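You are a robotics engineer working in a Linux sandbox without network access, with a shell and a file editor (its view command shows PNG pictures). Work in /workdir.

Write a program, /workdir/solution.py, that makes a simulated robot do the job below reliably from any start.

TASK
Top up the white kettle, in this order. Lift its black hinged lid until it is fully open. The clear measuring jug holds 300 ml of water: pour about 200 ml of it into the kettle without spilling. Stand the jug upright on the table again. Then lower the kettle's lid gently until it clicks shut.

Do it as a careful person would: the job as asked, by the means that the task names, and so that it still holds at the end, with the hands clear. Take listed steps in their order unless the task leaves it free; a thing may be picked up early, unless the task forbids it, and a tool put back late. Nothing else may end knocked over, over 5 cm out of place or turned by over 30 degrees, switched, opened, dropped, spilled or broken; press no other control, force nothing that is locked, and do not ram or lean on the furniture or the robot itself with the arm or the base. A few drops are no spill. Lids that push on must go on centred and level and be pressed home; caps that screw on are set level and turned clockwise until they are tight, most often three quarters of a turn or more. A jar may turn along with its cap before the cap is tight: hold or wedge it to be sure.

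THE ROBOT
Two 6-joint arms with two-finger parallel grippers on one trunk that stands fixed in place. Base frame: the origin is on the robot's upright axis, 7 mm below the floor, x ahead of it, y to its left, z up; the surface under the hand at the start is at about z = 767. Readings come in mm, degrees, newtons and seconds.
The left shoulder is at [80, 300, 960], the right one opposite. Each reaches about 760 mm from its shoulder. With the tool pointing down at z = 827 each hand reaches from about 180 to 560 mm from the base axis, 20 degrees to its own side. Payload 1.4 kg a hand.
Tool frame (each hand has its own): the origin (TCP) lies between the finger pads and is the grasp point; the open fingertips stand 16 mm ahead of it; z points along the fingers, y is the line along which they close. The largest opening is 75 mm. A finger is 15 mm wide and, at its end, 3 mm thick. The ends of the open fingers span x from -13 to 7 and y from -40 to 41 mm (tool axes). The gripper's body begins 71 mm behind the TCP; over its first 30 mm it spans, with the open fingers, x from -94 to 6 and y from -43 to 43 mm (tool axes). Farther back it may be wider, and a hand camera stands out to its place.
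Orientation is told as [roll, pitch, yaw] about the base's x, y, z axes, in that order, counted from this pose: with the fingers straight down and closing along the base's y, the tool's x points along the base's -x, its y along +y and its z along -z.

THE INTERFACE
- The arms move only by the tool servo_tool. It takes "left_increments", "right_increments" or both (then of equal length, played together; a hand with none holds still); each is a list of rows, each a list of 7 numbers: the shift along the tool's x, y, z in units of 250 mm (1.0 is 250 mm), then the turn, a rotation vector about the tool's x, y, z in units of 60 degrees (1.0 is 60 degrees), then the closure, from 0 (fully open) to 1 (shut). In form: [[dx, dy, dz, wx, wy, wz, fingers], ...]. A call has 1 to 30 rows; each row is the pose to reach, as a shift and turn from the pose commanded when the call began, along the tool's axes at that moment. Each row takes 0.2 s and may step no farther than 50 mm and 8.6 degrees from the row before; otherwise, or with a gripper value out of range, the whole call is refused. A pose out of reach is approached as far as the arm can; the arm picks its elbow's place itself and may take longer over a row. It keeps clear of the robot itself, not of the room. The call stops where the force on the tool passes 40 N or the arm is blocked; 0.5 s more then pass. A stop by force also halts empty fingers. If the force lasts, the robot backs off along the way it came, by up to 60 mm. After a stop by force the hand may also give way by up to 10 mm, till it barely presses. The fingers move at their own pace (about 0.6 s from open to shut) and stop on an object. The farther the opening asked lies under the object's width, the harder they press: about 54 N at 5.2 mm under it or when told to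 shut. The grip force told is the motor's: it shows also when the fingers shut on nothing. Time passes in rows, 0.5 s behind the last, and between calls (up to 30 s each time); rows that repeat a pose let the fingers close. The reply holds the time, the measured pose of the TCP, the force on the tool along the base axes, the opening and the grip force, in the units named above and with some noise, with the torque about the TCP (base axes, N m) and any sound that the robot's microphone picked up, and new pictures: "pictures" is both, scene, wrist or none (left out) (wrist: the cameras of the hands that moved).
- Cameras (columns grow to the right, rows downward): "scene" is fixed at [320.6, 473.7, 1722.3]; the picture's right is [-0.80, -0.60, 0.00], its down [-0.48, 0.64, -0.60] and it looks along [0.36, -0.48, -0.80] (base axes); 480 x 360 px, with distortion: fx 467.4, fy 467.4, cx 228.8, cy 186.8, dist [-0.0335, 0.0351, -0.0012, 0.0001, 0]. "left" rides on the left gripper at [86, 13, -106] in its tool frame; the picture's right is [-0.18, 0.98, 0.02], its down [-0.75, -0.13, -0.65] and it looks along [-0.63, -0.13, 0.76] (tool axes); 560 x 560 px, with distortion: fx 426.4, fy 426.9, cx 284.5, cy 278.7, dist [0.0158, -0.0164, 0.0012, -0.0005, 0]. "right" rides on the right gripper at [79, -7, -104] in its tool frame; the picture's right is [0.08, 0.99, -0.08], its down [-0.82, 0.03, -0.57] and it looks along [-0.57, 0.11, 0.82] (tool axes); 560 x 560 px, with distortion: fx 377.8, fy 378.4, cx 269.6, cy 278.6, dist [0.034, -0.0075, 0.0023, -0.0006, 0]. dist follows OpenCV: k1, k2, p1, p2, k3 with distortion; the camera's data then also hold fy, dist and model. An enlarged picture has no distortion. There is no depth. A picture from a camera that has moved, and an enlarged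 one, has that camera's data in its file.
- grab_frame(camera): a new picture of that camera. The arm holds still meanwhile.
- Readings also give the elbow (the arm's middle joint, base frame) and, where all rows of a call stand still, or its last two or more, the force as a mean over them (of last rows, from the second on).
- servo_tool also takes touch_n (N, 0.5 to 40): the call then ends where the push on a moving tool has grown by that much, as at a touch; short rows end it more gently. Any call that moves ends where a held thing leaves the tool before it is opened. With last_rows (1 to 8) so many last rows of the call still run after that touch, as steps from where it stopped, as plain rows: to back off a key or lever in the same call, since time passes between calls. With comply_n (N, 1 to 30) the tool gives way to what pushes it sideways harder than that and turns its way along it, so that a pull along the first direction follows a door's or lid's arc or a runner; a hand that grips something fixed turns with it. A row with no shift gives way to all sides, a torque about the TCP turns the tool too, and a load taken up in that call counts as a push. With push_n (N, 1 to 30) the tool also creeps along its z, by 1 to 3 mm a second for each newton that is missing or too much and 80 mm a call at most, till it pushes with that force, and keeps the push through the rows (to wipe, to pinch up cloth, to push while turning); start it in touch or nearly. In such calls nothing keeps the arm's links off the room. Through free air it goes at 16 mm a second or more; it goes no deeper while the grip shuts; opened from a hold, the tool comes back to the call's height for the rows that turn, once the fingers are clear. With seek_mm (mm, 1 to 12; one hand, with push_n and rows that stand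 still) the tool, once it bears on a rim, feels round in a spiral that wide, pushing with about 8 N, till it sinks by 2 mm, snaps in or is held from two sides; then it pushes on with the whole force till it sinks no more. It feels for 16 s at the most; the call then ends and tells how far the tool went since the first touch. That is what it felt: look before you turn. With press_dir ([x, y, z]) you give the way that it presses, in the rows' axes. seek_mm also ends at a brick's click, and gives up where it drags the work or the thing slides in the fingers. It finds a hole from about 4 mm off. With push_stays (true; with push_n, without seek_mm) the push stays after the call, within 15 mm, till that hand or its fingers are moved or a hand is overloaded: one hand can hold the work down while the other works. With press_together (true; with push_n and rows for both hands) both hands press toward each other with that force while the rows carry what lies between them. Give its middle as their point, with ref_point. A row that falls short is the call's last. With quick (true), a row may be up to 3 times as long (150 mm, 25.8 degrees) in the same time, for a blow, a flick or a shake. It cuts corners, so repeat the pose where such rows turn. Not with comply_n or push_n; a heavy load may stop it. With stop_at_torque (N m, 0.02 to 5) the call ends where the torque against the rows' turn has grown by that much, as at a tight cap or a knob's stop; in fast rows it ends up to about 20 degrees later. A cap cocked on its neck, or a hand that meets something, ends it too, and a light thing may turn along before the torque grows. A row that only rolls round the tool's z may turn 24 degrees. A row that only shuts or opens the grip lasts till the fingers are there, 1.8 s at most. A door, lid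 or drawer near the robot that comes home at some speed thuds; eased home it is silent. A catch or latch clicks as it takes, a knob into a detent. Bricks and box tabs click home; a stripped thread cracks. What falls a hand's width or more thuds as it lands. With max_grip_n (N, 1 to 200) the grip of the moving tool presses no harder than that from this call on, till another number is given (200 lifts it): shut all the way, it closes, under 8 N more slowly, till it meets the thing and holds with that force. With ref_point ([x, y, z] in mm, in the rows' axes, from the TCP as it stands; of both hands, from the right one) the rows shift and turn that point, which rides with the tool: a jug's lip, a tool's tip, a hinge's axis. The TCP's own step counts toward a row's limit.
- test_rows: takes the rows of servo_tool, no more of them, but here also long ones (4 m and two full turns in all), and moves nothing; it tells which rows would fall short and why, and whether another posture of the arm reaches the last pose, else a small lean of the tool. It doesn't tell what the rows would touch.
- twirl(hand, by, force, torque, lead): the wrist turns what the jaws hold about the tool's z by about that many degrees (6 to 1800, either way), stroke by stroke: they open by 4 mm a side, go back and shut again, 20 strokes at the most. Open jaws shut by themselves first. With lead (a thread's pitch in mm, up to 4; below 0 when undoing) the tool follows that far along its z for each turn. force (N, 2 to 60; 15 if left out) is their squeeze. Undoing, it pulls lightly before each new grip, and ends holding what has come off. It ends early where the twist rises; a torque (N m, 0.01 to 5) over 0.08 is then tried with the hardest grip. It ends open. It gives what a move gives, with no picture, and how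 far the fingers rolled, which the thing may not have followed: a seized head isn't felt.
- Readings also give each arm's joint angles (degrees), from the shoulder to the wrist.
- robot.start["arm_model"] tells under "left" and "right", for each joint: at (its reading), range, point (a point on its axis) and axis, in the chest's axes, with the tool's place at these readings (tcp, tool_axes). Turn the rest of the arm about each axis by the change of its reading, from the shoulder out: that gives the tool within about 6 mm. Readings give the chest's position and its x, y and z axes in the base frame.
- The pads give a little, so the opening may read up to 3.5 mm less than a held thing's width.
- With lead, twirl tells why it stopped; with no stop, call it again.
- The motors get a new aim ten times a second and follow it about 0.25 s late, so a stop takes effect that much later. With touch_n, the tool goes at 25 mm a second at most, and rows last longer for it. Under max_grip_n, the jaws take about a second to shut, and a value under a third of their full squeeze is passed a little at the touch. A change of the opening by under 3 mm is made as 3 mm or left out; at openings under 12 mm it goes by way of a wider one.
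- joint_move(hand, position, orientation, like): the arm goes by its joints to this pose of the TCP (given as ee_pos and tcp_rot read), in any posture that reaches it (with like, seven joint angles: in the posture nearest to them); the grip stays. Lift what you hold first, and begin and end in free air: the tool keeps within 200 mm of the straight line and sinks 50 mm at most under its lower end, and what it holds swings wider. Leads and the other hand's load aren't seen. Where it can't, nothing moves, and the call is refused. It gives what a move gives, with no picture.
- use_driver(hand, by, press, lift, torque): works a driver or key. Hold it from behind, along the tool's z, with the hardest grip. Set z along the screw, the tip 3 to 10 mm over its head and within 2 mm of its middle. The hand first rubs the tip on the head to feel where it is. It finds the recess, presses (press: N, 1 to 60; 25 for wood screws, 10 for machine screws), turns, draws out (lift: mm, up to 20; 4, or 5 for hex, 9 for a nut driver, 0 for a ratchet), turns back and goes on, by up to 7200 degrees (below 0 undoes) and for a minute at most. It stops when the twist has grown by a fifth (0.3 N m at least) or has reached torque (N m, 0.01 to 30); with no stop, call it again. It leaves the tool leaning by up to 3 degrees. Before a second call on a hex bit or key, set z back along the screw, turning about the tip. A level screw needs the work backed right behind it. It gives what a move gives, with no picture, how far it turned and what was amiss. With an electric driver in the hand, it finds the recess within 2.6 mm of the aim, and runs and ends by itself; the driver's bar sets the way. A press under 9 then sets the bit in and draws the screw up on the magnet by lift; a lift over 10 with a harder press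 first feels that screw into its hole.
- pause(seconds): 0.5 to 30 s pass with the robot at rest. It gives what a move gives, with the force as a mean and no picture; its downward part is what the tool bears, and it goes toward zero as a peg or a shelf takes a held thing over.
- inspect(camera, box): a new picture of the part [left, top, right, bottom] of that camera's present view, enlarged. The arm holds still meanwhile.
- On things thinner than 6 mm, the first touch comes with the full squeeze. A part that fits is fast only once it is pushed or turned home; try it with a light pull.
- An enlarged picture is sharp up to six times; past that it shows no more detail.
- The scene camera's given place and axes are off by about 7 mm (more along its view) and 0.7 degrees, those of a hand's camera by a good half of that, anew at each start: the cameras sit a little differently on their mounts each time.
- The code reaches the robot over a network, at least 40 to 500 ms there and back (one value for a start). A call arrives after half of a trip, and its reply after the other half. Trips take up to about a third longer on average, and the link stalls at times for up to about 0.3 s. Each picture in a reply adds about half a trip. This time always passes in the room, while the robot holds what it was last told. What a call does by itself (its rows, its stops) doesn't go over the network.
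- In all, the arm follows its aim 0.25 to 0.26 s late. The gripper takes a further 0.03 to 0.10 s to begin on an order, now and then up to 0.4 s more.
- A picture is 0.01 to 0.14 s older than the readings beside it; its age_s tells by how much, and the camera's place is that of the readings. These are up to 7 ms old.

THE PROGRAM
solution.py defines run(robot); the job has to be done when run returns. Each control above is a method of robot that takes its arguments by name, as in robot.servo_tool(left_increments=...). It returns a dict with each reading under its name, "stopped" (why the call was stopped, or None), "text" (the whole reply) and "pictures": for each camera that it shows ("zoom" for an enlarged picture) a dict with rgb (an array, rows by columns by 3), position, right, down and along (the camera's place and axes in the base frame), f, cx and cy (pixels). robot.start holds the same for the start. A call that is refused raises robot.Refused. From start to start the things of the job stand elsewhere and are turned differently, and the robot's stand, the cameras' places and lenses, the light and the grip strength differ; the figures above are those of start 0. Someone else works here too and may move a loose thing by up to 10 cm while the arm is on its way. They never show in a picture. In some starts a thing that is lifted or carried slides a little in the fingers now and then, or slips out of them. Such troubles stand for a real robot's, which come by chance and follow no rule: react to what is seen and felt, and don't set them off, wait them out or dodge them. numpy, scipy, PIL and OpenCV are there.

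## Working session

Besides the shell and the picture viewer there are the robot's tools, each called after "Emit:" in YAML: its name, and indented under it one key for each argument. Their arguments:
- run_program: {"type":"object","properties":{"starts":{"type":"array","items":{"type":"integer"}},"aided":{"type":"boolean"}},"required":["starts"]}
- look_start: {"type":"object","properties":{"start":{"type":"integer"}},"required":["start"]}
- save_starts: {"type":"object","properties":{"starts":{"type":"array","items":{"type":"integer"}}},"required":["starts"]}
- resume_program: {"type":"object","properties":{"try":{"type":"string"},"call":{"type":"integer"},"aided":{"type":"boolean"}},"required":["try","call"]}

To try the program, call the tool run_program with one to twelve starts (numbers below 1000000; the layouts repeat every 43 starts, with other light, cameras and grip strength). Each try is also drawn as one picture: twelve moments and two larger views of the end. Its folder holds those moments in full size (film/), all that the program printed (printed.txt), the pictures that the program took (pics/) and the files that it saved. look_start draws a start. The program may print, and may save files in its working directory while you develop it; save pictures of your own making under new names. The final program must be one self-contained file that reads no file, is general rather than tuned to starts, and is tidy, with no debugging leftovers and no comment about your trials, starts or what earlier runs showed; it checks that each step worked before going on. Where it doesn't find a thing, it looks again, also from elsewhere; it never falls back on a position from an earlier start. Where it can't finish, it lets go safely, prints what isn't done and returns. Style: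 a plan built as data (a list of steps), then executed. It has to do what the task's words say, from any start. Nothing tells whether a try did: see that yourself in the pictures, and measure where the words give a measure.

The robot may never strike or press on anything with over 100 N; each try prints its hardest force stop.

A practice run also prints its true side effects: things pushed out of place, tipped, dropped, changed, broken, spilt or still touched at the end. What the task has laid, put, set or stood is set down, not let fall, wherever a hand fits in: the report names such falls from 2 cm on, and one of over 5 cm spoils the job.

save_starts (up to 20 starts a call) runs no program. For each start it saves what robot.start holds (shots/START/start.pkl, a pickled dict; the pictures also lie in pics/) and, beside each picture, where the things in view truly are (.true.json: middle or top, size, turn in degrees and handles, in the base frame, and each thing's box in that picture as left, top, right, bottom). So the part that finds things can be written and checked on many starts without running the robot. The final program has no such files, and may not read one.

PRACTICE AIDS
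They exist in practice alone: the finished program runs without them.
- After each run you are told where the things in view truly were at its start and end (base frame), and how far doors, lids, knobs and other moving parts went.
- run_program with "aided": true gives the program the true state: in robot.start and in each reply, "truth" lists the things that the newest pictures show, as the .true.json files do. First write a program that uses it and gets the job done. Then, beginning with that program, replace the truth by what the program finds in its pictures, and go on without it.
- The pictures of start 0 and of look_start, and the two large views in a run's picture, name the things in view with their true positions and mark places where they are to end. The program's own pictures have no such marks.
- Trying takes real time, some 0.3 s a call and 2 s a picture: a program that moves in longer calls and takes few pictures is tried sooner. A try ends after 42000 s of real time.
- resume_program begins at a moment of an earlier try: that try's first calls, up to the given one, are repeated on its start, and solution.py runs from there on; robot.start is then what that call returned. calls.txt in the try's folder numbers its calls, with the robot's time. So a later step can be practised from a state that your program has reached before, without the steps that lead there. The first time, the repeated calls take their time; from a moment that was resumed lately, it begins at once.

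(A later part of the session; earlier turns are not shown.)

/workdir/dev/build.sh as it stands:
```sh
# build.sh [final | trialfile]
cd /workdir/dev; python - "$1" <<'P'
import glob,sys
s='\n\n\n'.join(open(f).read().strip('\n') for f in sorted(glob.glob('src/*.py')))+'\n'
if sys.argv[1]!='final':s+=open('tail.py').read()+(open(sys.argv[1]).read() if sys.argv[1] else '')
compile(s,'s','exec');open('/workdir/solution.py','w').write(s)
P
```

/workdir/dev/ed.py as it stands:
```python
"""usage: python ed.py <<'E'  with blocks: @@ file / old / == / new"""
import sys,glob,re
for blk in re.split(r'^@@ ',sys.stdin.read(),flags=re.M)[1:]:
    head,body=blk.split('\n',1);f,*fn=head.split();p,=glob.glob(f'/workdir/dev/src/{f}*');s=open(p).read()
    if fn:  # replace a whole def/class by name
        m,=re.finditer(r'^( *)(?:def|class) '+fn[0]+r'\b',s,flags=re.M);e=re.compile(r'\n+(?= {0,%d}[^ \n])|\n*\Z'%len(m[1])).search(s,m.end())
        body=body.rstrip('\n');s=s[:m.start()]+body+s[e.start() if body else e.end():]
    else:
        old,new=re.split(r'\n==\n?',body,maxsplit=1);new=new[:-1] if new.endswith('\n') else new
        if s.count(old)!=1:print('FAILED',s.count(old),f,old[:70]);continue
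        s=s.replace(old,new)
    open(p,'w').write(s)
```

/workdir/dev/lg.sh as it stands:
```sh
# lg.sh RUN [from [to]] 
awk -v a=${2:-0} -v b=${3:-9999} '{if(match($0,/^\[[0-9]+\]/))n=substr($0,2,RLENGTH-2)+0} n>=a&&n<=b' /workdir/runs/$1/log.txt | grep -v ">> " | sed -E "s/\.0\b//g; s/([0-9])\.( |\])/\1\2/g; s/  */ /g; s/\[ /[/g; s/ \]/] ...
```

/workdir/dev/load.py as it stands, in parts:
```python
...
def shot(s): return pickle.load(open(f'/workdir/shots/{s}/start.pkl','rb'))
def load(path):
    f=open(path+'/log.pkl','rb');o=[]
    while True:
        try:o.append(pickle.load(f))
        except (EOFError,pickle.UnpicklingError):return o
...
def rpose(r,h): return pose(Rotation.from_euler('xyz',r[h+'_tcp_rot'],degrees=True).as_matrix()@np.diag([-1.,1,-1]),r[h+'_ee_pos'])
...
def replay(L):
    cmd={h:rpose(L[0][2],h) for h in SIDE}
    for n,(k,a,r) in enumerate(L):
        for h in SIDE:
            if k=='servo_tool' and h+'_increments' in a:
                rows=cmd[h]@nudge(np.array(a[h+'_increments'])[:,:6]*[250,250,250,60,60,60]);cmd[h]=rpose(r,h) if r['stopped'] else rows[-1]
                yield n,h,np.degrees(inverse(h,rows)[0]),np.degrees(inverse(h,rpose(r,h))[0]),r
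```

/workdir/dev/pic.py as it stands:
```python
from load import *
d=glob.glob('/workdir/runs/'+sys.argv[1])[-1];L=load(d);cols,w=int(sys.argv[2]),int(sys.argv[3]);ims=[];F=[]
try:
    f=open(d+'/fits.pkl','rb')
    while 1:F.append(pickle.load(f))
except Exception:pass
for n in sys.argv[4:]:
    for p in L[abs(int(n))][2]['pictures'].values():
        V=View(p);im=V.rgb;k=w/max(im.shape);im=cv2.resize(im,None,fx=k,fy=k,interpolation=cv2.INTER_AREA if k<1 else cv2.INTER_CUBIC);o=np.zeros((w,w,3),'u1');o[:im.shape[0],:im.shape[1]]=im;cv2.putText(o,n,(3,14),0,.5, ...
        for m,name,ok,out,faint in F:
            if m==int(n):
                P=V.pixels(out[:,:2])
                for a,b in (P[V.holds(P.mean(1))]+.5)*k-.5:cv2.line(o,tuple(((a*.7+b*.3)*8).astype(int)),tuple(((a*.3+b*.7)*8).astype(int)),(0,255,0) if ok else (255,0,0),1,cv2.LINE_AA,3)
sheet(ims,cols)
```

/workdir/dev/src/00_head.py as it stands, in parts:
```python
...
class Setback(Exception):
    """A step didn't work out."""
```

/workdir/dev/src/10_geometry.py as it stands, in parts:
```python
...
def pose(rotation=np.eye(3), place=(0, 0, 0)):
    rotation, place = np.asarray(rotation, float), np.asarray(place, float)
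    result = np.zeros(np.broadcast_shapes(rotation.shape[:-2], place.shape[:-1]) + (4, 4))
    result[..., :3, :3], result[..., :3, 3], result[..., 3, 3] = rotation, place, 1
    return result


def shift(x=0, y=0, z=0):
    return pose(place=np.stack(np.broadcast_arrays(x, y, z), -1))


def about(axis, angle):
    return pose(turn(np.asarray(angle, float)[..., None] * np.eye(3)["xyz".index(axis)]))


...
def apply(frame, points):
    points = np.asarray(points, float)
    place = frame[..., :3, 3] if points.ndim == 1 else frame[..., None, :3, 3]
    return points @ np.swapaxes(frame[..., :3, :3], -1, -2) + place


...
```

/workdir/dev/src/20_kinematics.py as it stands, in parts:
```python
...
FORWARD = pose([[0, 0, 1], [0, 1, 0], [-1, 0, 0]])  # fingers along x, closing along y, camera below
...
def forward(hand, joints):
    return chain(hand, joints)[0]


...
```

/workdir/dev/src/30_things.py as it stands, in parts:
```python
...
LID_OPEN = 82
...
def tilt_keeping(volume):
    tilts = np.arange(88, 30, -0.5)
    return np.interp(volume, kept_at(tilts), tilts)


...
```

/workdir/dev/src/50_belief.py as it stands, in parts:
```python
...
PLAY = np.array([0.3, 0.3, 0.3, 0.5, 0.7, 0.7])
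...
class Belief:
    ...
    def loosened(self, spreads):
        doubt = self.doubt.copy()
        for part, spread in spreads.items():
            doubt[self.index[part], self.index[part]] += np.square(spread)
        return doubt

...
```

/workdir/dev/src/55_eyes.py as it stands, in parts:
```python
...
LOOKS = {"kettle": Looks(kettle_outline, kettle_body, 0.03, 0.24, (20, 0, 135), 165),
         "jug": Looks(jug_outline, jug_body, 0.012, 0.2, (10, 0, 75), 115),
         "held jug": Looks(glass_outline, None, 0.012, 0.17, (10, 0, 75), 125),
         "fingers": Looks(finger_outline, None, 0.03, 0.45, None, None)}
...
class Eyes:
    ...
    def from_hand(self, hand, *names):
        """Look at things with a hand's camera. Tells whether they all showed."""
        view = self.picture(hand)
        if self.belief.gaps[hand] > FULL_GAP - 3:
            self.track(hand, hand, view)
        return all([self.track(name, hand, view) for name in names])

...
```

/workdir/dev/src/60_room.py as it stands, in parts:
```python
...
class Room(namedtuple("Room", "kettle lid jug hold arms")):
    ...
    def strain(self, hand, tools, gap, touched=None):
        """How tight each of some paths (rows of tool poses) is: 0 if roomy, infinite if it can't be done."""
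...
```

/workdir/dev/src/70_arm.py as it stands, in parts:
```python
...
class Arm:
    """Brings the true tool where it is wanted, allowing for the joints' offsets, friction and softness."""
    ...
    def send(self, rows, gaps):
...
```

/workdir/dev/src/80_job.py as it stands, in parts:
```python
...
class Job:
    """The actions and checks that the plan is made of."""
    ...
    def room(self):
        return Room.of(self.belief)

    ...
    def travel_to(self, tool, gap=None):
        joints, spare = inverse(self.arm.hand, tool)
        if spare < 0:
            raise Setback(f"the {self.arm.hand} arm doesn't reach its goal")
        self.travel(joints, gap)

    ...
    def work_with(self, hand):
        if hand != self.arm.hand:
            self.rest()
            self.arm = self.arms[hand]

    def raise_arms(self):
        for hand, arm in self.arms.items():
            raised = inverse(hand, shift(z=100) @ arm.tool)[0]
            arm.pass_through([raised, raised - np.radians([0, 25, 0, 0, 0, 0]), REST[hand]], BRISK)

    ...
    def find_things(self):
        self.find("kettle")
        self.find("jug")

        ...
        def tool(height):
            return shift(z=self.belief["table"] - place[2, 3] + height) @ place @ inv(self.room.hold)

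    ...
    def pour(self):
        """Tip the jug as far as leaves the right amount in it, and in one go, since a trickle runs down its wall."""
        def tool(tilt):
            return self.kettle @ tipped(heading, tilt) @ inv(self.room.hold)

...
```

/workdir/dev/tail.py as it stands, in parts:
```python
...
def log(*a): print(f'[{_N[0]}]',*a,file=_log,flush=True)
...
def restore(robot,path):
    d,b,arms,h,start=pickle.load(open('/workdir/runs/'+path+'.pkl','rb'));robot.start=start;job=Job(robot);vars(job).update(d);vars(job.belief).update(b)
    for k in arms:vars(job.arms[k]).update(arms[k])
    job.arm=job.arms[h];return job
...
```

```bash
cd /workdir/dev && python - <<'E'
from load import *
for run,h,ns in (('022_start2','right',(53,54,57,106,107,110,111)),('022_start5','left',(54,55,58,109,110,113,114))):
    L=load('/workdir/runs/'+run)
    for n in ns:
        r=L[n][2];print(run,n,r['time_s'],len(L[n][1].get(h+'_increments',[])),r[h+'_ee_pos'],r[h+'_finger_gap'],r[h+'_finger_force'],r[h+'_ft_force'],[(t['centre'],t['tilt']) for t in r.get('truth',[]) if t['name']=='measuring jug'])
E
sed -n 108,112p ../runs/022_start2/calls.txt | cut -c1-200; W=170 bash lg.sh 022_start11 10 64 | grep -v "<< [rf]" | cut -c1-150
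```

```text
022_start2 53 96.8 3 [490.0, -174.8, 897.8] 6.2 59.2 [-2.2, -0.5, 0.8] [([533.0, -177.0, 840.0], 1)]
022_start2 54 99.5 11 [490.4, -172.3, 937.0] 6.1 59.5 [1.4, 1.0, -7.6] [([532.0, -175.0, 876.0], 1)]
022_start2 57 105.7 21 [420.6, -7.3, 1133.6] 6.1 58.8 [2.4, 0.6, -1.9] [([465.0, -25.0, 1067.0], 4)]
022_start2 106 182.9 3 [495.5, -164.0, 897.1] 6.2 58.8 [0.1, -0.2, 0.8] [([539.0, -167.0, 840.0], 1)]
022_start2 107 185.5 10 [495.3, -165.2, 936.3] 6.2 59.3 [-0.2, 0.2, -5.5] [([538.0, -168.0, 877.0], 0)]
022_start2 110 188.9 21 [471.9, -121.3, 1016.4] 0.0 44.7 [0.0, 0.6, -0.6] [([298.0, -91.0, 735.0], 113)]
022_start2 111 190.3 4 [471.9, -121.3, 1016.4] 0.0 45.4 [-0.1, 0.0, -0.5] [([553.0, 270.0, 61.0], 87)]
022_start5 54 116.0 3 [527.5, 31.6, 880.5] 8.7 53.1 [-3.5, 2.7, 1.6] [([536.0, -20.0, 827.0], 1)]
022_start5 55 118.8 11 [528.1, 32.9, 920.4] 8.7 52.8 [1.0, -1.4, -6.3] [([535.0, -18.0, 864.0], 0)]
022_start5 58 128.4 28 [391.0, 213.2, 1095.6] 8.7 53.2 [2.6, -2.0, -2.2] [([341.0, 185.0, 1049.0], 24)]
022_start5 109 222.8 3 [536.1, 21.1, 880.4] 8.7 53.0 [2.4, -2.8, 0.2] [([549.0, -29.0, 827.0], 2)]
022_start5 110 225.4 10 [534.4, 22.5, 914.3] 8.4 52.8 [-2.1, 2.1, -3.8] [([546.0, -26.0, 859.0], 1)]
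022_start5 113 231.3 28 [505.3, 14.5, 997.8] 0.0 34.3 [-1.2, 1.0, -1.3] [([451.0, 61.0, 832.0], 47)]
022_start5 114 232.7 4 [505.6, 14.9, 997.8] 0.0 34.1 [1.4, -0.9, -0.1] [([426.0, 75.0, 802.0], 86)]
108 185.5 s grab_frame
109 185.9 s inspect
110 188.9 s servo_tool
111 190.3 s servo_tool
112 191.6 s servo_tool
10 r [504 -73 1051] [-.9 1 .3] [.2 -.2 .2 -.1 -.2 .1] g75 lid -0
11 K scene NO .02/4 .04/6 [-1.3 -2.1 -.5 .1 -.3 .1 -.9] -> [662.3 25.3 105.1] 62.1
12 K right NO .08/22 .14/32 [-19.2 -5 -4 -.5 2 1.6 .7] -> [662.3 25.3 105.1] 62.1
12 !! lift_lid Setback("the K doesn't show where it stood")
12 << lift_lid cpu1 k [428 -114 764] 35 m [271 -476 764] 50 lid 0 tab 758.8
13 r [503 -72 1051] [-.1 -.1 .1] [0 0 -.1 .1 0 -.2] g75 lid -0
15 r [503 -72 1096] [0 0 -1.6] [.1 .1 0 .1 -.3 -.5] g75 lid -0
16 r [255 -308 1186] [-1.3 -2.1 .2] [-.9 -.5 .3 -.1 .4 -.5] g75 lid -0
20 K scene NO .20/31 .18/28 [-31 -9.7 -3.7 -.2 .3 -1.6 -2.9] -> [821 -140.5 324] 82
22 l [291 290 1102] [1.9 -.3 -3.2] [-.4 .8 .1 -.1 .6 -.1] g75 lid -0
24 K left ok .37/56 .37/57 [-7.7 -17.1 -16.1 1.3 2.6 -6.7 -2.4] -> [432.1 -112.8 34.5] -.3
26 jug scene ok .40/83 .40/83 [.6 -1.8 -2.1 .2 .4 2 0] -> [259.7 -492.3 50] 41.9
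27 l [367 73 1062] [.2 -2.4 -.2] [-.3 .6 -.7 .4 .1 -.3] g75 lid -0
28 K left ok .52/125 .52/124 [.1 -5.3 11.8 .2 -.1 -.1 -2.2] -> [436.9 -119.9 34.1] -.2
29 K scene ok .33/18 .38/21 [-25 6 -1.3 -.2 .2 -2 0] -> [420.5 -129.5 31.9] -.2
29 WAY the K .3 None []
29 << turn_K cpu0 k [428 -114 764] 35 m [271 -476 764] 50 lid 0 tab 760.6
29 WAY the lid .2 right [15, -1, 45]
30 l [255 308 1186] [-2.3 1.4 3.8] [-.3 -.7 -.2 -.1 .7 .1] g75 lid -0
31 r [315 -274 1047] [1.3 .2 -2.5] [.1 .9 -.2 .1 -.1 0] g75 lid -0
32 K scene ok .51/24 .52/25 [0 -.1 -.8 0 -.1 0 -.2] -> [420.6 -129.4 31.9] -.2
33 K right ok .44/103 .44/103 [14.8 10.5 -2.9 -.8 -.2 4.7 .6] -> [426.8 -125.3 33] .1
34 r [386 -156 1016] [.8 1.9 -2.9] [.3 .5 .3 -.7 -.1 .1] g75 lid -0
35 K scene NO .02/1 .21/7 [0 -.4 0 0 0 0 0] -> [426.8 -125.3 33] .1
36 K right ok .42/59 .41/59 [3.9 2.1 6.4 .1 .5 .9 .2] -> [430.6 -122.8 33.8] .1
37 r [403 -145 1000] [1.2 .1 -1.4] [0 .4 -.1 -.2 -.1 .2] g75 lid -0
38 r [400 -147 987] [4.4 2.7 15.7] [0 .2 -.4 -3.3 .4 -.4] g74.8 lid 6.6
39 r [415 -137 1025] [-1.1 -1.3 -.2] [-.1 -.4 .4 -.1 -.1 0] g75 lid 18.7
40 r [484 -91 1077] [-4.2 -3.4 -3.5] [0 .1 -.5 2.1 -.4 .4] g61 lid 82
41 r [430 -127 1088] [.3 .2 -.9] [0 .1 0 0 0 -.3] g61 lid 82
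41 << lift_lid cpu2 k [428 -114 764] 35 m [271 -476 764] 50 lid 82 tab 760.3
42 r [376 -289 1054] [-3.3 .7 -1] [.1 -.4 .4 .4 -.1 -.2] g74.1 lid 82
43 K right ok .60/154 .61/155 [-2.9 3.6 -.3 0 1.2 .4 -.2] -> [431.9 -119.9 34.5] 81.8
44 K scene NO .05/6 .08/10 [-2.5 -.4 -.9 .1 -.1 -.2 -.6] -> [431.9 -119.9 34.5] 81.8
44 << bring_jug cpu0 k [428 -114 764] 35 m [271 -476 764] 50 lid 82 tab 760.9
44 WAY the jug .8 right [[(130, 45, 1)]]
46 EXTRA {'right hand out of reach, approached as far as the arm can': "row 5 (row 5: the arm would meet the robot's body; short by 6 mm and 6 degrees
47 !! take_jug Setback('the right arm stopped: out of reach')
47 << take_jug cpu0 k [428 -114 764] 35 m [271 -476 764] 50 lid 82 tab 760.9
48 r [246 -353 954] [.1 .2 -.1] [0 .1 0 0 .2 -.3] g74.1 lid 82
50 r [246 -352 999] [-.2 1 -1.6] [0 .5 -.1 .3 .5 -.4] g74.1 lid 82
51 r [255 -308 1186] [-3.6 .9 2.5] [-.4 -.7 -.3 .4 1 -.6] g74.1 lid 82
53 K scene ok .59/30 .60/31 [.3 -.5 0 .2 -.1 2.3 -.1] -> [430.6 -121.5 194.2] 81.9
55 jug scene ok .42/88 .42/88 [1.2 -1.4 -.9 0 0 1.8 .1] -> [274.9 -485.7 49.8] 42.1
56 r [216 -431 945] [.2 .7 -1.9] [.2 .7 0 .1 0 .1] g74.1 lid 82
57 jug right ok .40/80 .43/87 [-5.3 9.8 1.8 1 1.5 .2 -.6] -> [273.6 -481.7 49.7] 41.4
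58 jug scene ok .40/76 .40/76 [.1 -.7 -.6 0 -.1 .1 .4] -> [273.8 -481.7 49.7] 41.7
58 << bring_jug cpu0 k [428 -114 764] 35 m [271 -476 764] 50 lid 82 tab 762.7
58 WAY the jug 2.2 right [[(40, 15, -1)]]
59 r [220 -434 952] [-.4 1.1 -1.3] [.1 .5 -.1 .3 .2 .1] g74.1 lid 82
60 jug scene ok .39/77 .39/77 [0 -.4 -.5 0 -.1 0 .2] -> [273.8 -481.8 49.7] 41.8
61 jug right ok .43/88 .45/91 [-1.1 1.7 .3 .3 .5 -.1 -.1] -> [274.4 -481.5 49.7] 41.8
62 r [267 -425 931] [1.8 .2 -.8] [.4 .7 -.4 0 -.3 .5] g39.4 lid 82
63 jug scene ok .41/72 .41/73 [0 -.2 -.3 -.1 0 -.1 .1] -> [274.4 -481.5 49.7] 41.8
64 jug right ok .43/69 .42/68 [0 1.3 1.3 .7 .3 -.1 .1] -> [275.6 -482.1 49.8] 41.9
```

```bash
cd /workdir/dev && cat > x3.py <<'E'
def trial(robot):
    job=restore(robot,'022_start2/state109');arm=job.arm;send=Arm.send;n=[0]
    def slow(s,rows,gaps):
        for i in range(0,len(rows),2):
            try:send(s,rows[i:i+2],gaps[i:i+2])
            finally:
                l=robot.last;t=TR['measuring jug'];log('STEP',l['time_s'],s.tool[:3,3],l['right_finger_gap'],l['right_finger_force'],'jug in tool',apply(inv(s.tool),np.array(t['centre'])),t['tilt'])
            n[0]+=1
            if n[0]>12:raise Setback('enough')
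    Arm.send=slow;job.pour()
E
bash build.sh x3.py; W=170 bash lg.sh 022_start11 65 80 | grep -v "<< [rf]" | cut -c1-150;  W=170 bash lg.sh 022_start11 0 9 | grep -v "<< [rf]" | cut -c1-150; python pic.py 022_start11 3 420 3 4 19 64 63 53
```

```text
65 r [268 -426 889] [-.6 2.2 -1.4] [.3 .1 .2 .1 .1 .3] g39.4 lid 82
66 r [268 -426 889] [-.9 -.6 -2.4] [0 .4 .2 -.3 -.4 .1] g39.4 lid 82
68 r [267 -426 928] [-1.3 .1 1.1] [.1 -.4 .1 .2 -.3 -.3] g5 TILT .4 0
69 jug right ok .40/41 .43/43 [-1.5 2.4 2.7 .7 .4 -.8 0] -> [-1.3 2.2 2.2 .7 .4 -.8] tilt .9
70 jug scene ok .30/32 [-1.6 .6 -.5 .1 -.2 -.6 0] -> [-1.4 2.2 2.1 .7 .2 -.9] tilt .9
70 << take_jug cpu2 k [428 -114 764] 35 m [270 -477 806] 50 lid 82 tab 762.8
70 WAY the kettle's mouth 2.4 right [60]
71 EXTRA {'stops so far': '1, the hardest at 40 N', 'stopped in row 7 (right hand)': 'the force on the tool passed its limit at 40 N (the readings are
71 !! pour Setback('the right arm stopped: stopped in row 7 (right hand): the force on the tool passed its limit at 40 N (the readings are from after 
71 << pour cpu3 k [428 -114 764] 35 m [270 -453 742] 40 78 lid 82 tab 762.8
72 WAY the table 0 right [array([276., -482., 50])]
73 EXTRA {'stops so far': '1, the hardest at 40 N'}
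73 r [268 -426 923] [10.9 -11.1 12.5] [.2 -1.4 -1.1 -2.1 -1.8 -.4] g0 TILT 4.9 86
73 !! stand_jug Setback("the jug isn't in the fingers")
73 << stand_jug cpu0 k [428 -114 764] 35 m [309 -439 715] 40 86 lid 82 tab 762.8
73 !! recover Setback("the jug isn't in the fingers")
74 EXTRA {'stops so far': '1, the hardest at 40 N'}
74 r [279 -437 936] [1.2 -2.5 2.3] [.2 -.5 .1 -.6 -.9 0] g0 lid 82
75 EXTRA {'stops so far': '1, the hardest at 40 N'}
76 EXTRA {'stops so far': '1, the hardest at 40 N'}
76 r [280 -440 984] [.9 -2.4 3.7] [.1 -.8 0 -.6 -.6 -.3] g40 lid 82
77 EXTRA {'stops so far': '1, the hardest at 40 N'}
77 r [255 -308 1186] [-3.8 -.1 3.8] [2.7 -1.4 .5 -.5 -2.9 .6] g74 lid 82
1 l [255 308 1186] [-1.4 -1.8 -.9] [.1 -.5 .5 -.2 -.7 0] g75 lid -0
2 r [255 -308 1186] [-2 1.5 0] [.3 -.5 .2 .1 .3 .1] g75 lid -0
7 K scene ok .41/32 .18/14 [-2 -14 14.2 -.4 -.4 -4.2 -3.5] -> [646.8 17.5 104] 61.6
9 jug scene ok .38/78 .39/79 [8.1 -9.7 -14.3 .1 .4 1.7 -.8] -> [258.2 -492.3 49.7] 41.8
9 WAY the K 8.5 None []
9 << turn_K cpu0 k [428 -114 764] 35 m [271 -476 764] 50 lid 0 tab 758.8
9 WAY the lid 3.2 right [-60, 1, 35]
```

Emit:
resume_program:
  try: "runs/022_start2"
  call: 109
  aided: true

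```text
start 2: the program ran to its end; ended at 189 s after 2 calls; force stops 0; side effects: none; picture: runs/023_start2/film.png
truly, at the start (base frame, mm): kettle lid middle [574.0, 27.0, 966.0], turned to -0.0 degrees (shut 0.0, open 82.0); measuring jug middle [515.0, -191.0, 839.0], turned 174.0 degrees; kettle middle [599.0, 15.0, 865.0], turned -23.0 degrees; tea table top top [744.0, -523.0, 767.0], turned -5.0 degrees; microfibre cloth middle [649.0, -476.0, 770.0], its own corners [[499.0, -292.0, 771.0], [468.0, -614.0, 772.0], [789.0, -651.0, 770.0], [820.0, -329.0, 770.0]], 100% lying open; kettle base middle [789.0, 279.0, 778.0], turned -118.0 degrees
truly, at the end (base frame, mm): kettle lid middle [620.0, 7.0, 1023.0], turned to 82.0 degrees (shut 0.0, open 82.0); measuring jug middle [445.0, -140.0, 853.0], turned 129.0 degrees; kettle middle [600.0, 15.0, 865.0], turned -23.0 degrees; tea table top top [744.0, -523.0, 767.0], turned -5.0 degrees; kettle switch middle [584.0, -83.0, 789.0], turned to 0.0 degrees (shut 0.0, open 14.0); spray bottle trigger middle [792.0, -23.0, 991.0], turned to -0.0 degrees (shut 0.0, open 20.0); spray bottle middle [798.0, -59.0, 901.0], turned -81.0 degrees; microfibre cloth middle [649.0, -476.0, 770.0], its own corners [[499.0, -292.0, 771.0], [468.0, -614.0, 772.0], [789.0, -651.0, 770.0], [820.0, -329.0, 770.0]], 100% lying open
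truly, parts that move: kettle lid turns from 0 (shut) to 82 (open) degrees: -0 at the start, -0 to 82 on the way, 82 at the end; spray bottle trigger turns from 0 (shut) to 20 (open) degrees: -0 at the start, -0 to -0 on the way, -0 at the end; kettle switch turns from 0 (shut) to 14 (open) degrees: 0 at the start, 0 to 0 on the way, 0 at the end
CRASH
```

View /workdir/dev/a.png

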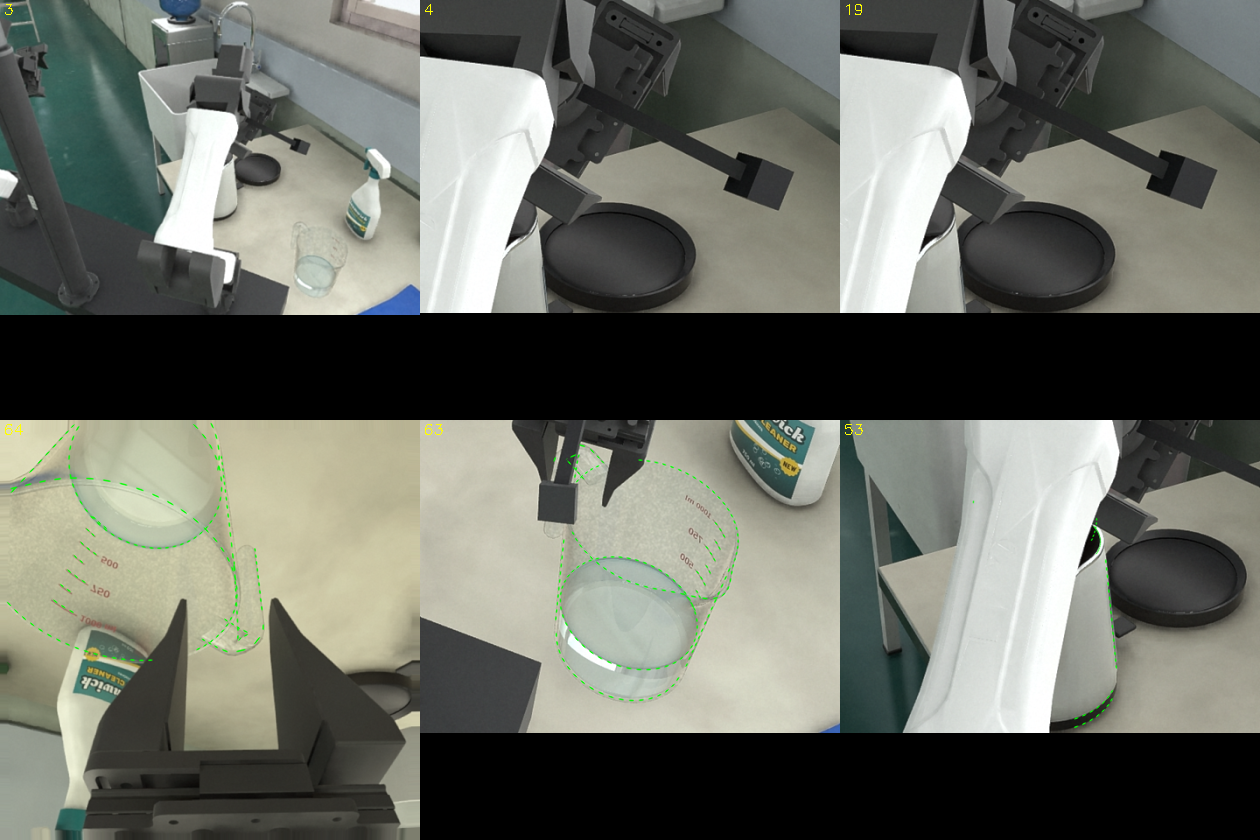

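```bash
cd /workdir/dev && tail -8 ../runs/023_start2/log.txt | cut -c1-200; python - <<'E'
from load import *
for run,c in(('022_start11',71),('022_start2',110),('022_start5',113)):
  L=load('/workdir/runs/'+run)
  for n,h,cmd,q,r in replay(L):
    if n==c:print(run,forward(h,np.radians(cmd))[:10,:3,3].round().tolist(),r[h+'_ee_pos'],r[h+'_ft_force'],r[h+'_finger_gap'],r['stopped'],r.get('heard'))
L=load('/workdir/runs/022_start11');print([v for k,v in L[46][2].items() if 'reach' in k])
for n,h,cmd,q,r in replay(L):
    if n==46:print(cmd[3:7],forward(h,np.radians(cmd[3:7]))[:,:3,3])
E
```

```text
    ~~~~~~~~~^^^^^^^^^^^^^^^^^^^^^^^^^^^^^^^^^^^^^^^^^^^^^^^^
  File "solution.py", line 1640, in slow
    try:send(s,rows[i:i+2],gaps[i:i+2])
        ~~~~^^^^^^^^^^^^^^^^^^^^^^^^^^^
  File "solution.py", line 1118, in send
    raise Setback(f"the {self.hand} arm stopped: {reply['stopped'] or 'out of reach'}")
<run_path>.Setback: the right arm stopped: stopped in row 2 (right hand): the held thing left the tool; the commanded pose is now the measured one

022_start11 [[196.0, -452.0, 887.0], [201.0, -455.0, 896.0], [209.0, -460.0, 909.0], [217.0, -463.0, 922.0], [226.0, -467.0, 934.0], [235.0, -469.0, 947.0], [245.0, -471.0, 959.0], [255.0, -471.0, 972.0], [265.0, -472.0, 984.0], [275.0, -471.0, 996.0]] [308.0, -402.5, 958.0] [1.4, -0.5, 0.3] 15.9 stopped in row 7 (right hand): the force on the tool passed its limit at 40 N (the readings are from after the stop); the commanded pose is now the measured one None
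022_start2 [[502.0, -157.0, 964.0], [499.0, -152.0, 973.0], [493.0, -144.0, 985.0], [486.0, -136.0, 998.0], [479.0, -128.0, 1010.0], [472.0, -121.0, 1022.0], [464.0, -114.0, 1034.0], [455.0, -108.0, 1046.0], [446.0, -102.0, 1058.0], [437.0, -96.0, 1069.0]] [471.9, -121.3, 1016.4] [0.0, 0.6, -0.6] 0.0 stopped in row 7 (right hand): the held thing left the tool; the commanded pose is now the measured one None
022_start5 [[538.0, 17.0, 946.0], [534.0, 15.0, 955.0], [527.0, 14.0, 967.0], [520.0, 13.0, 978.0], [512.0, 13.0, 990.0], [504.0, 13.0, 1001.0], [496.0, 13.0, 1012.0], [487.0, 14.0, 1023.0], [479.0, 14.0, 1034.0], [470.0, 16.0, 1044.0]] [505.3, 14.5, 997.8] [-1.2, 1.0, -1.3] 0.0 stopped in row 7 (left hand): the held thing left the tool; the commanded pose is now the measured one None
["row 5 (row 5: the arm would meet the robot's body; short by 6.0 mm and 6.0 degrees)"]
[[ -4.5 -37.3 138.8  49.  -13.    3.2]
 [ -4.5 -38.7 140.8  48.1 -15.2   8.5]
 [ -4.5 -40.1 142.7  47.1 -17.4  13.9]
 [ -4.4 -41.5 144.6  46.2 -19.6  19.2]] [[ 246.9 -349.8  952.2]
 [ 243.5 -351.8  946.9]
 [ 240.5 -353.8  941.8]
 [ 238.  -356.   936.7]]
```

View /workdir/runs/022_start11/film.png

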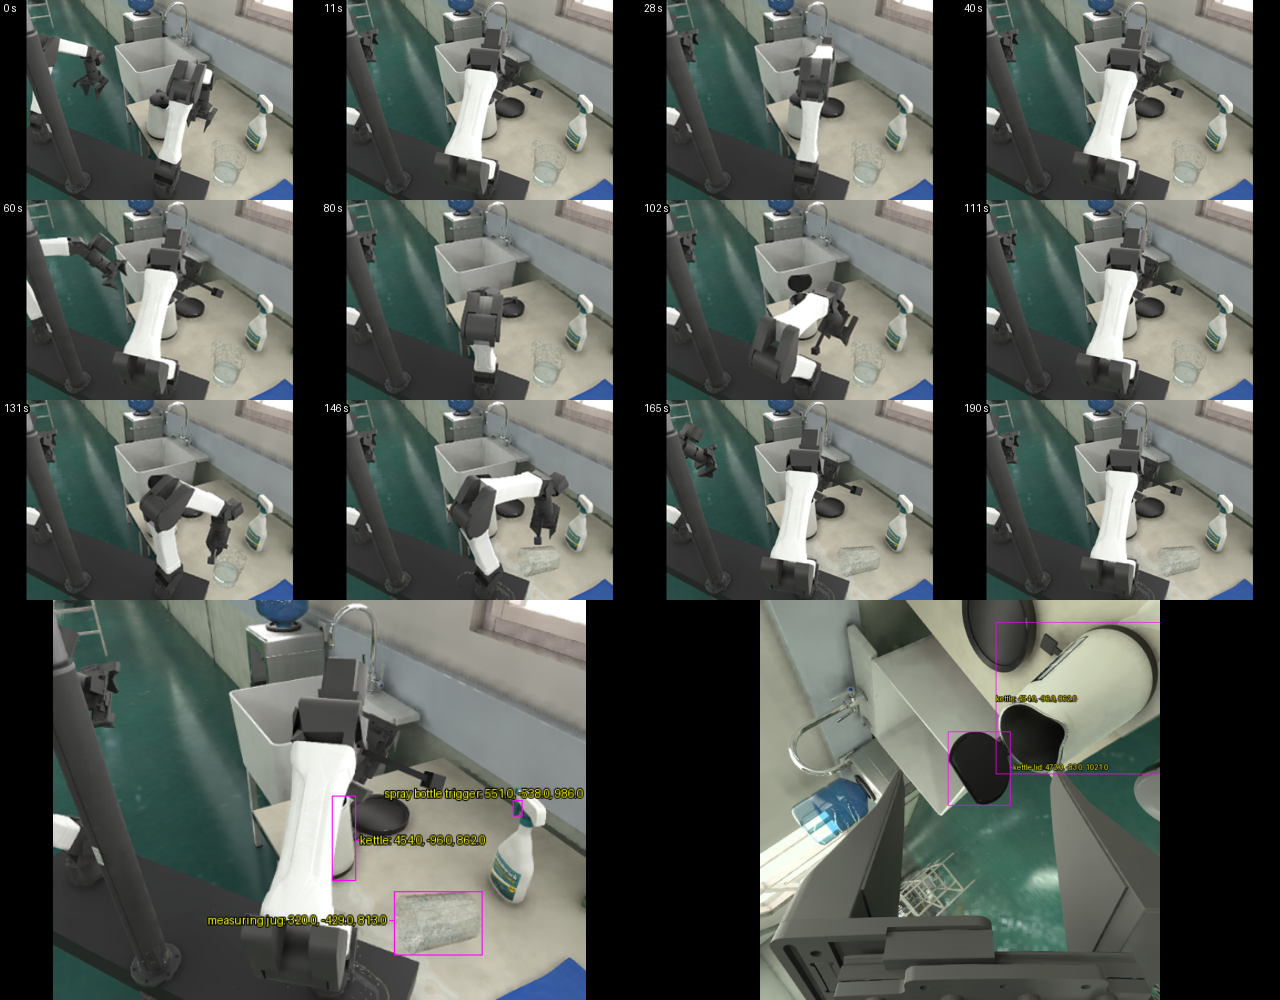

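```bash
cd /workdir/dev && grep STEP ../runs/023_start2/log.txt | cut -c1-200; python - <<'E'
from load import *
print([(s,tuple(np.round(shot(s)['pictures']['scene']['position'],-1).astype(int).tolist())) for s in range(0,24)])
# every carry so far: time held, greatest lift, whether lost
for d in sorted(glob.glob('/workdir/runs/0[12]*')):
    try:L=load(d)
    except Exception:continue
    o=[];cur=None;z0=None
    for n,(k,a,r) in enumerate(L):
        t=[t for t in r.get('truth',[]) if t['name']=='measuring jug']
        if not t or 'time_s' not in r:continue
        z=t[0]['centre'][2];z0=z0 or z
        if z>z0+15:
            cur=cur or [r['time_s'],0,0];cur[1]=r['time_s'];cur[2]=max(cur[2],z-z0)
        elif cur:o.append('%.0f+%.0fs/%.0fmm%s'%(cur[0],r['time_s']-cur[0],cur[2],' LOST' if r.get('stopped') else ''));cur=None
    if o:print(d[14:],*o)
E
```

```text
[1] STEP 188.0 [ 485.6 -171.6  938.2] 6.1 59.2 jug in tool [ 23.2 -43.1  46.6] 1
[2] STEP 189.2 [ 479.5 -154.9  973.4] 0.0 45.3 jug in tool [77.9 41.9 96.9] 13
[(0, (320, 470, 1720)), (1, (580, 540, 1730)), (2, (310, 440, 1720)), (3, (200, -390, 1720)), (4, (950, -480, 1440)), (5, (30, 980, 2290)), (6, (260, -440, 1720)), (7, (670, -810, 1920)), (8, (880, 450, 1600)), (9, (170, 320, 1740)), (10, (800, -1310, 1870)), (11, (-350, -490, 1560)), (12, (160, -390, 1710)), (13, (640, -650, 1560)), (14, (550, 530, 1650)), (15, (250, 600, 1540)), (16, (920, 270, 1590)), (17, (710, 660, 1550)), (18, (710, 500, 1630)), (19, (920, -400, 1520)), (20, (690, 490, 1630)), (21, (910, -570, 1480)), (22, (510, 540, 1650)), (23, (-270, -470, 1460))]
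017_start31 102+58s/223mm
019_start39 76+20s/57mm 139+11s/67mm
019_start40 72+8s/50mm
020_start19 61+69s/222mm 156+66s/227mm 252+66s/228mm 343+67s/239mm
020_start40 74+43s/214mm 148+46s/224mm 224+46s/228mm 302+49s/237mm
021_start2 92+7s/37mm 127+38s/221mm 210+41s/222mm
021_start3 73+15s/83mm
021_start4 69+17s/37mm
021_start5 142+13s/42mm 196+11s/44mm 253+11s/39mm 310+12s/37mm
022_start10 73+12s/45mm 112+30s/210mm
022_start11 133+6s/42mm LOST
022_start2 64+7s/36mm 100+39s/235mm 186+3s/38mm LOST
022_start3 73+16s/96mm 129+49s/287mm 228+48s/207mm 278+2s/21mm
022_start4 95+55s/209mm
022_start5 119+49s/248mm 225+6s/33mm LOST
```

```bash
cd /workdir/dev && cat > t7.py <<'E'
from load import *
for d in sorted(sum([glob.glob('/workdir/runs/'+p) for p in sys.argv[1:]],[])):
    try:L=load(d)
    except Exception:continue
    cur=[];z0=None
    for n,(k,a,r) in enumerate(L):
        t=[t for t in r.get('truth',[]) if t['name']=='measuring jug']
        if not t or k!='servo_tool':continue
        z=t[0]['centre'][2];z0=z0 or z;h='left' if 'left_increments' in a else 'right'
        if z>z0+15:cur.append((n,apply(inv(rpose(r,h)),t[0]['centre']),r[h+'_finger_gap']))
        elif cur:print(d[14:],cur[0][0],' '.join('%.0f'%norm(b[1]-a[1]) for a,b in zip(cur,cur[1:])),'| gap',cur[0][2],cur[-1][2]);cur=[]
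E
python t7.py '017*' '019*' '020*' '021*' '022*'
```

```text
017_start31 12 8 12 1 1 1 1 0 1 4 9 1 | gap 3.7 3.7
019_start39 27 7 2 2 1 1 | gap 5.1 5.1
019_start39 56 1 1 3 | gap 6.2 5.9
019_start40 27 2 1 | gap 5.3 5.3
020_start19 25 13 5 6 1 2 1 1 3 9 5 13 1 2 2 | gap 3.6 3.6
020_start19 70 13 4 8 1 2 0 1 2 11 10 10 3 1 | gap 3.9 3.6
020_start19 117 12 4 13 1 1 1 4 16 5 13 0 3 1 | gap 3.6 3.6
020_start19 161 13 5 12 1 0 1 3 15 4 13 1 3 1 | gap 3.9 3.9
020_start40 28 5 5 2 1 1 2 1 5 6 1 | gap 5.3 5.3
020_start40 71 4 4 1 1 1 1 2 8 6 1 1 | gap 4.9 4.9
020_start40 115 4 5 3 2 2 1 3 9 7 3 1 | gap 4.6 4.6
020_start40 160 5 7 1 2 1 1 2 10 7 3 1 1 | gap 4.9 4.9
021_start2 45 8 | gap 4.5 4.5
021_start2 67 21 6 9 1 2 10 15 13 17 | gap 6.2 4.9
021_start2 117 21 7 10 1 1 6 14 15 17 4 1 | gap 6.2 3.9
021_start3 30 10 7 | gap 7.2 7.2
021_start4 27 1 1 | gap 6.3 6.3
021_start5 67 3 1 | gap 9.0 9.0
021_start5 95 2 | gap 9.9 9.9
021_start5 125 2 | gap 8.1 8.1
021_start5 155 0 2 1 | gap 8.1 8.1
022_start10 33 2 1 | gap 4.6 4.6
022_start10 56 4 2 1 1 4 4 3 1 | gap 4.9 4.6
022_start11 68  | gap 5.0 5.0
022_start2 31 7 | gap 4.9 4.9
022_start2 54 13 18 4 5 1 1 10 12 14 16 | gap 6.1 5.2
022_start2 107  | gap 6.2 6.2
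022_start3 31 10 7 | gap 6.9 6.9
022_start3 59 6 9 3 1 0 1 5 4 8 5 | gap 7.2 7.2
022_start3 112 7 9 3 1 1 2 1 3 10 5 | gap 6.9 6.9
022_start3 136  | gap 6.9 6.9
022_start4 40 6 4 1 1 1 2 3 5 | gap 6.3 5.9
022_start5 55 6 5 3 2 1 1 4 6 7 3 | gap 8.7 8.1
022_start5 110  | gap 8.4 8.4
```

```bash
cd /workdir/dev && for s in 4 5; do W=150 bash lg.sh 022_start$s 7 $((s==4?32:45)) | grep -v "<< [rft]" | grep -v scene; echo; done; for s in 2 3 4 5 10; do echo $s $(bash lg.sh 022_start$s | awk '/<< pour/{print p2;f=1} /<< take_jug/{print "L" lv} /WAY the (jug|lid)/&&f{print "-> L" lv ";";f=0} /jug (left|right|scene) ok/&&!/tilt/{lv=$NF} /TILT/{p2=p1;p1=$(NF-1) "/" $NF}'); done
```

```text
7 l [297 286 1043] [1 .2 -1.3] [0 .4 0 -.1 0 -.1] g74.9 lid -0
9 K left ok .45/115 .45/116 [-14.7 10.5 -1.8 -.6 -1.4 2 -.2] -> [475.9 240.6 278] -.3
10 l [464 290 1014] [.8 -1.1 .2] [-.2 -.1 .1 -.3 0 0] g74.9 lid -0
12 K left ok .27/35 .27/39 [4.9 -1.4 11.5 .6 -.7 -.1 -.6] -> [479.1 241.9 277.8] -.5
13 l [470 276 995] [-1.3 -.3 .1] [.1 .3 -.3 .8 -.4 .2] g74.9 lid -0
14 l [469 280 982] [-.4 -1.4 11.2] [0 -.8 -.1 -1 -1.9 -1.1] g74.9 lid 6.1
15 l [472 262 1020] [.7 1 -1.3] [.1 .4 -.3 .3 0 .3] g74.9 lid 20.9
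16 l [483 179 1072] [2.1 6.5 -1.6] [.6 .2 -.3 .3 .9 .2] g60.5 lid 82
17 l [477 245 1085] [.2 -.2 -.6] [0 .1 0 0 -.1 .1] g60.5 lid 82
17 << lift_lid cpu2 k [480 247 761] -82 m [541 -38 761] 149 lid 82 tab 755.8
18 l [307 289 1047] [-2.9 .7 1.4] [.3 -.5 0 .6 0 .4] g72.4 lid 82
19 K left ok .56/158 .56/159 [-2.3 1.9 -1.5 -.1 -.1 -.1 1.4] -> [480.7 243.3 277.5] 46.3
21 l [304 289 1049] [-1.9 .4 .1] [.2 -.3 .1 .3 0 .3] g72.4 lid 82
23 l [302 289 1094] [1 2.4 -1.4] [.3 .4 -.1 0 .3 .4] g72.4 lid 82
24 l [255 308 1186] [-1.8 .6 -.7] [.3 -.7 .6 -.2 -.3 .3] g72.4 lid 82
29 l [373 309 1090] [-.1 .8 -4.6] [-.1 0 1 -.6 .3 .4] g72.4 lid 82
30 K left ok .51/127 .55/135 [-.8 .6 1.8 -.3 -.7 .5 1.6] -> [480.5 243.5 278.1] 83.5
31 << bring_jug cpu0 k [480 247 761] -82 m [541 -38 761] 149 lid 82 tab 756.2
31 WAY the jug 1.5 left [[(-40, 58, -1)]]
32 l [421 -55 899] [1.5 -2.3 3.1] [0 0 -.5 0 -.2 -.5] g72.4 lid 82

7 l [260 382 989] [-.5 .5 -2.4] [.1 .2 .3 -.4 .2 -.1] g75 lid -0
9 K left ok .41/105 .43/113 [11.1 32.5 1.1 2.1 -.6 -.3 .6] -> [490.1 310.9 254.9] -.1
10 l [492 360 996] [.8 -.2 1] [-.1 0 -.1 -.1 0 -.3] g75 lid -0
12 K left NO .22/21 .23/25 [-13.7 8.6 11.2 -.4 1.4 .6 -1.1] -> [490.2 310.7 254.8] -.1
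13 l [489 345 978] [1.3 1.4 2.3] [.1 -.4 .2 -.8 -.1 -.3] g75 lid -0
14 l [489 345 978] [.5 1.2 2.5] [.1 -.4 .2 -.6 0 -.3] g75 lid -0
15 l [489 348 966] [2.6 8.4 22.7] [1.1 -.9 -2 .5 -3.3 .2] g74.7 lid 2.7
16 l [485 331 1004] [1.9 7.4 -6.7] [.6 .7 -.6 .3 1.3 1.4] g75 lid 5.7
17 l [463 251 1054] [7.3 4.4 18.5] [.6 -1.4 -.6 -3.2 -.6 -.3] g59.2 lid 73.7
18 l [486 313 1088] [-.6 .9 -.6] [.1 0 -.1 .4 .2 .1] g59.5 lid 2.9
18 << lift_lid cpu2 k [489 283 753] -101 m [550 -29 753] 167 lid 2.9 tab 740.9
19 l [310 357 1042] [-2.6 -1.3 -1] [0 -.3 .4 .3 .1 0] g72.5 lid 2.9
20 K left ok .49/121 .49/124 [18.4 -9.9 1.2 -.9 1 3.5 -1.5] -> [484.9 299.9 259.3] .5
22 l [313 354 1039] [-3.3 -1.3 -.7] [.1 -.3 .3 .6 0 .3] g72.5 lid 2.9
24 l [310 353 1083] [-1 .7 -1.4] [.1 -.2 .4 -.1 .1 .2] g72.5 lid 2.9
25 l [255 308 1186] [-3 2.3 -.1] [1 -.7 .3 .2 -.6 .9] g72.5 lid 2.9
30 l [344 314 1081] [0 -.5 -2.3] [-.2 .1 .4 -.2 .1 -.2] g72.5 lid 2.9
31 K left ok .49/125 .48/123 [-20.9 -8.2 3.7 -2.3 1.9 .2 1.4] -> [488.4 284.2 258.4] 3.3
32 WAY the K 1.7 None []
32 WAY the lid 1.4 left [35, -1, 45]
33 l [308 340 1041] [-4.2 .6 -3.5] [.3 .2 .4 .8 .7 .2] g72.5 lid 2.9
35 K left ok .50/129 .50/130 [2.4 .5 2.4 -.9 -.2 .1 -.3] -> [489.6 284.8 258.5] 2.7
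36 l [491 335 1003] [-.2 1.1 2.7] [.2 -.3 -.1 0 -.1 .2] g72.5 lid 2.9
38 K left NO .21/22 .24/28 [3.3 2 7 0 -.7 .8 -1.3] -> [489.6 284.8 258.5] 2.7
39 l [488 320 985] [-.5 -1.2 .4] [-.1 -.2 .4 -.3 -.2 -.3] g75 lid 2.9
40 l [489 323 973] [3.1 .7 19.9] [.2 -1.4 -.9 -.2 -2.5 -.5] g74.7 lid 5.5
41 l [485 305 1011] [-.8 1.3 -5.6] [.2 .4 .5 -.1 .2 .2] g75 lid 14.4
42 l [469 224 1062] [1.8 9.6 -2] [.9 -.1 -.1 .2 1.3 .5] g60.5 lid 82
43 l [482 292 1075] [.2 -.3 -.2] [-.1 -.1 0 -.1 .3 -.1] g60.5 lid 82
43 << lift_lid cpu2 k [489 282 753] -101 m [550 -29 753] 167 lid 82 tab 747.2
44 l [309 341 1042] [-1.5 -1.1 -.1] [0 -.4 .4 0 0 -.5] g74.4 lid 82
45 K left ok .59/180 .59/180 [1.4 -1.4 1.4 .1 0 1.3 1.2] -> [487.8 284.4 259.7] 83.2

2 L41 72/72 -> L19.3; L19.1 1.6/5
3 L40.9 71.9/72 -> L20.4; L19.8 72.1/72 -> L16.1;
4 L40.5 71.8/72 -> L18.1;
5 L40.1 71.7/71 -> L19.6; L19.3 1.5/3
10 L42.2 71.4/72 -> L18.5;
```

```bash
cd /workdir/dev && python ed.py <<'E'
@@ 55
LID_GUESSES = (2, 45, 65, LID_OPEN)
==
LID_GUESSES = (2, LID_OPEN)
@@ 30
OUTFLOW_RADIUS = 65
==
OUTFLOW_RADIUS = 61.3
@@ 80
tilt_keeping(self.water) - 9,
==
tilt_keeping(self.water) - 11,
E
cat > x4.py <<'E'
def trial(robot):
    job=Job(robot);job.raise_arms();job.find_things();rnd=np.random.default_rng(1);hand='left';job.work_with(hand);n=0
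    mid=apply(job.kettle,LOOKS['kettle'].middle);mount=job.belief.mounts[hand]
    while n<45:
        T=pose(place=mid)@about('z',rnd.uniform(0,360))@about('y',rnd.uniform(15,75))@FORWARD@about('z',rnd.uniform(0,360))@shift(z=-rnd.uniform(270,400))@about('x',-13+rnd.uniform(-6,6))@about('y',rnd.uniform(-10,10))@inv(mount)
        if job.room.strain(hand,T[None,None]@shift(z=[0,25]),75)[0]>2:continue
        try:job.travel_to(T,75)
        except Setback:continue
        job.belief.doubt=job.belief.loosened({hand+' play':PLAY*1.5})
        job.eyes.from_hand(hand,'kettle');n+=1
E
bash build.sh x4.py
```

```text
(no output)
```

Emit:
run_program:
  starts: [5,2,4]
  aided: true

```text
start 5: the simulator could not run this start; take another

start 2: the simulator could not run this start; take another

start 4: the simulator could not run this start; take another
```

```bash
cd /workdir; ls -la runs | tail -5; ls runs/024* 2>/dev/null | head; df -h /workdir | tail -1; du -sh runs; free -g | head -2
```

```text
drwxr-xr-x  4 agent agent 4096 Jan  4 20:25 022_start5
drwxr-xr-x  4 agent agent 4096 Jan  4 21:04 023_start2
drwxr-xr-x  4 agent agent 4096 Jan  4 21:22 024_start2
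drwxr-xr-x  4 agent agent 4096 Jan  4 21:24 024_start4
drwxr-xr-x  4 agent agent 4096 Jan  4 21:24 024_start5
runs/024_start2:
fits.pkl
frames.pkl
log.pkl
log.txt
pics
printed.txt
solution.py
state2.pkl
state6.pkl
/dev/vda        252G  3.8G   78G   5% /
2.1G	runs
               total        used        free      shared  buff/cache   available
Mem:               3           0           3           0           0           3
```

```bash
cd /workdir; for s in 5 2 4; do echo == $s; ls runs/024_start$s | tr '\n' ' '; cat runs/024_start$s/printed.txt | tail -3; tail -2 runs/024_start$s/log.txt | cut -c1-170; done
```

```text
== 5
fits.pkl frames.pkl log.pkl log.txt pics printed.txt solution.py state2.pkl state6.pkl [23] l t52 [350. 227. 957.] miss [-2.4  0.8 -4.3] [ 0.1  0.3  0.4  0.2 -0.3  0.3] gap 75.0 lid -0.0
[24]  see kettle left ok 0.39/87 0.38/82 [-1.5  0.1 -0.7 -0.5 -0.1  0.3 -0.9] -> [508.6 312.  255.7] -0.2
== 2
fits.pkl frames.pkl log.pkl log.txt pics printed.txt solution.py state2.pkl state6.pkl [38] l t97 [ 490.  113. 1070.] miss [ 2.  -2.4 -2.1] [-0.1  0.4 -0.1 -0.3 -0.   0.6] gap 75.0 lid -0.0
[39]  see kettle left ok 0.49/108 0.50/109 [-2.7  0.2 -2.3  0.4  0.9 -0.1  0. ] -> [578.9  17.7 335.6] -0.7
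== 4
fits.pkl frames.pkl log.pkl log.txt pics printed.txt solution.py state2.pkl state6.pkl [20] l t57 [ 454.  326. 1023.] miss [0.9 1.2 0.9] [ 0.2  0.2 -0.5  0.2 -0.2  0.3] gap 74.9 lid -0.0
[21]  see kettle left ok 0.51/110 0.51/111 [ 2.1 -0.4 -0.4 -0.1 -0.2  0.8 -0.6] -> [480.1 243.2 277.4] -0.0
```

```bash
cd /workdir/dev && echo "        import resource;log('MEM',resource.getrusage(0).ru_maxrss//1024,'cpu',round(time.process_time()))" >> x4.py && bash build.sh x4.py
```

```text
(no output)
```

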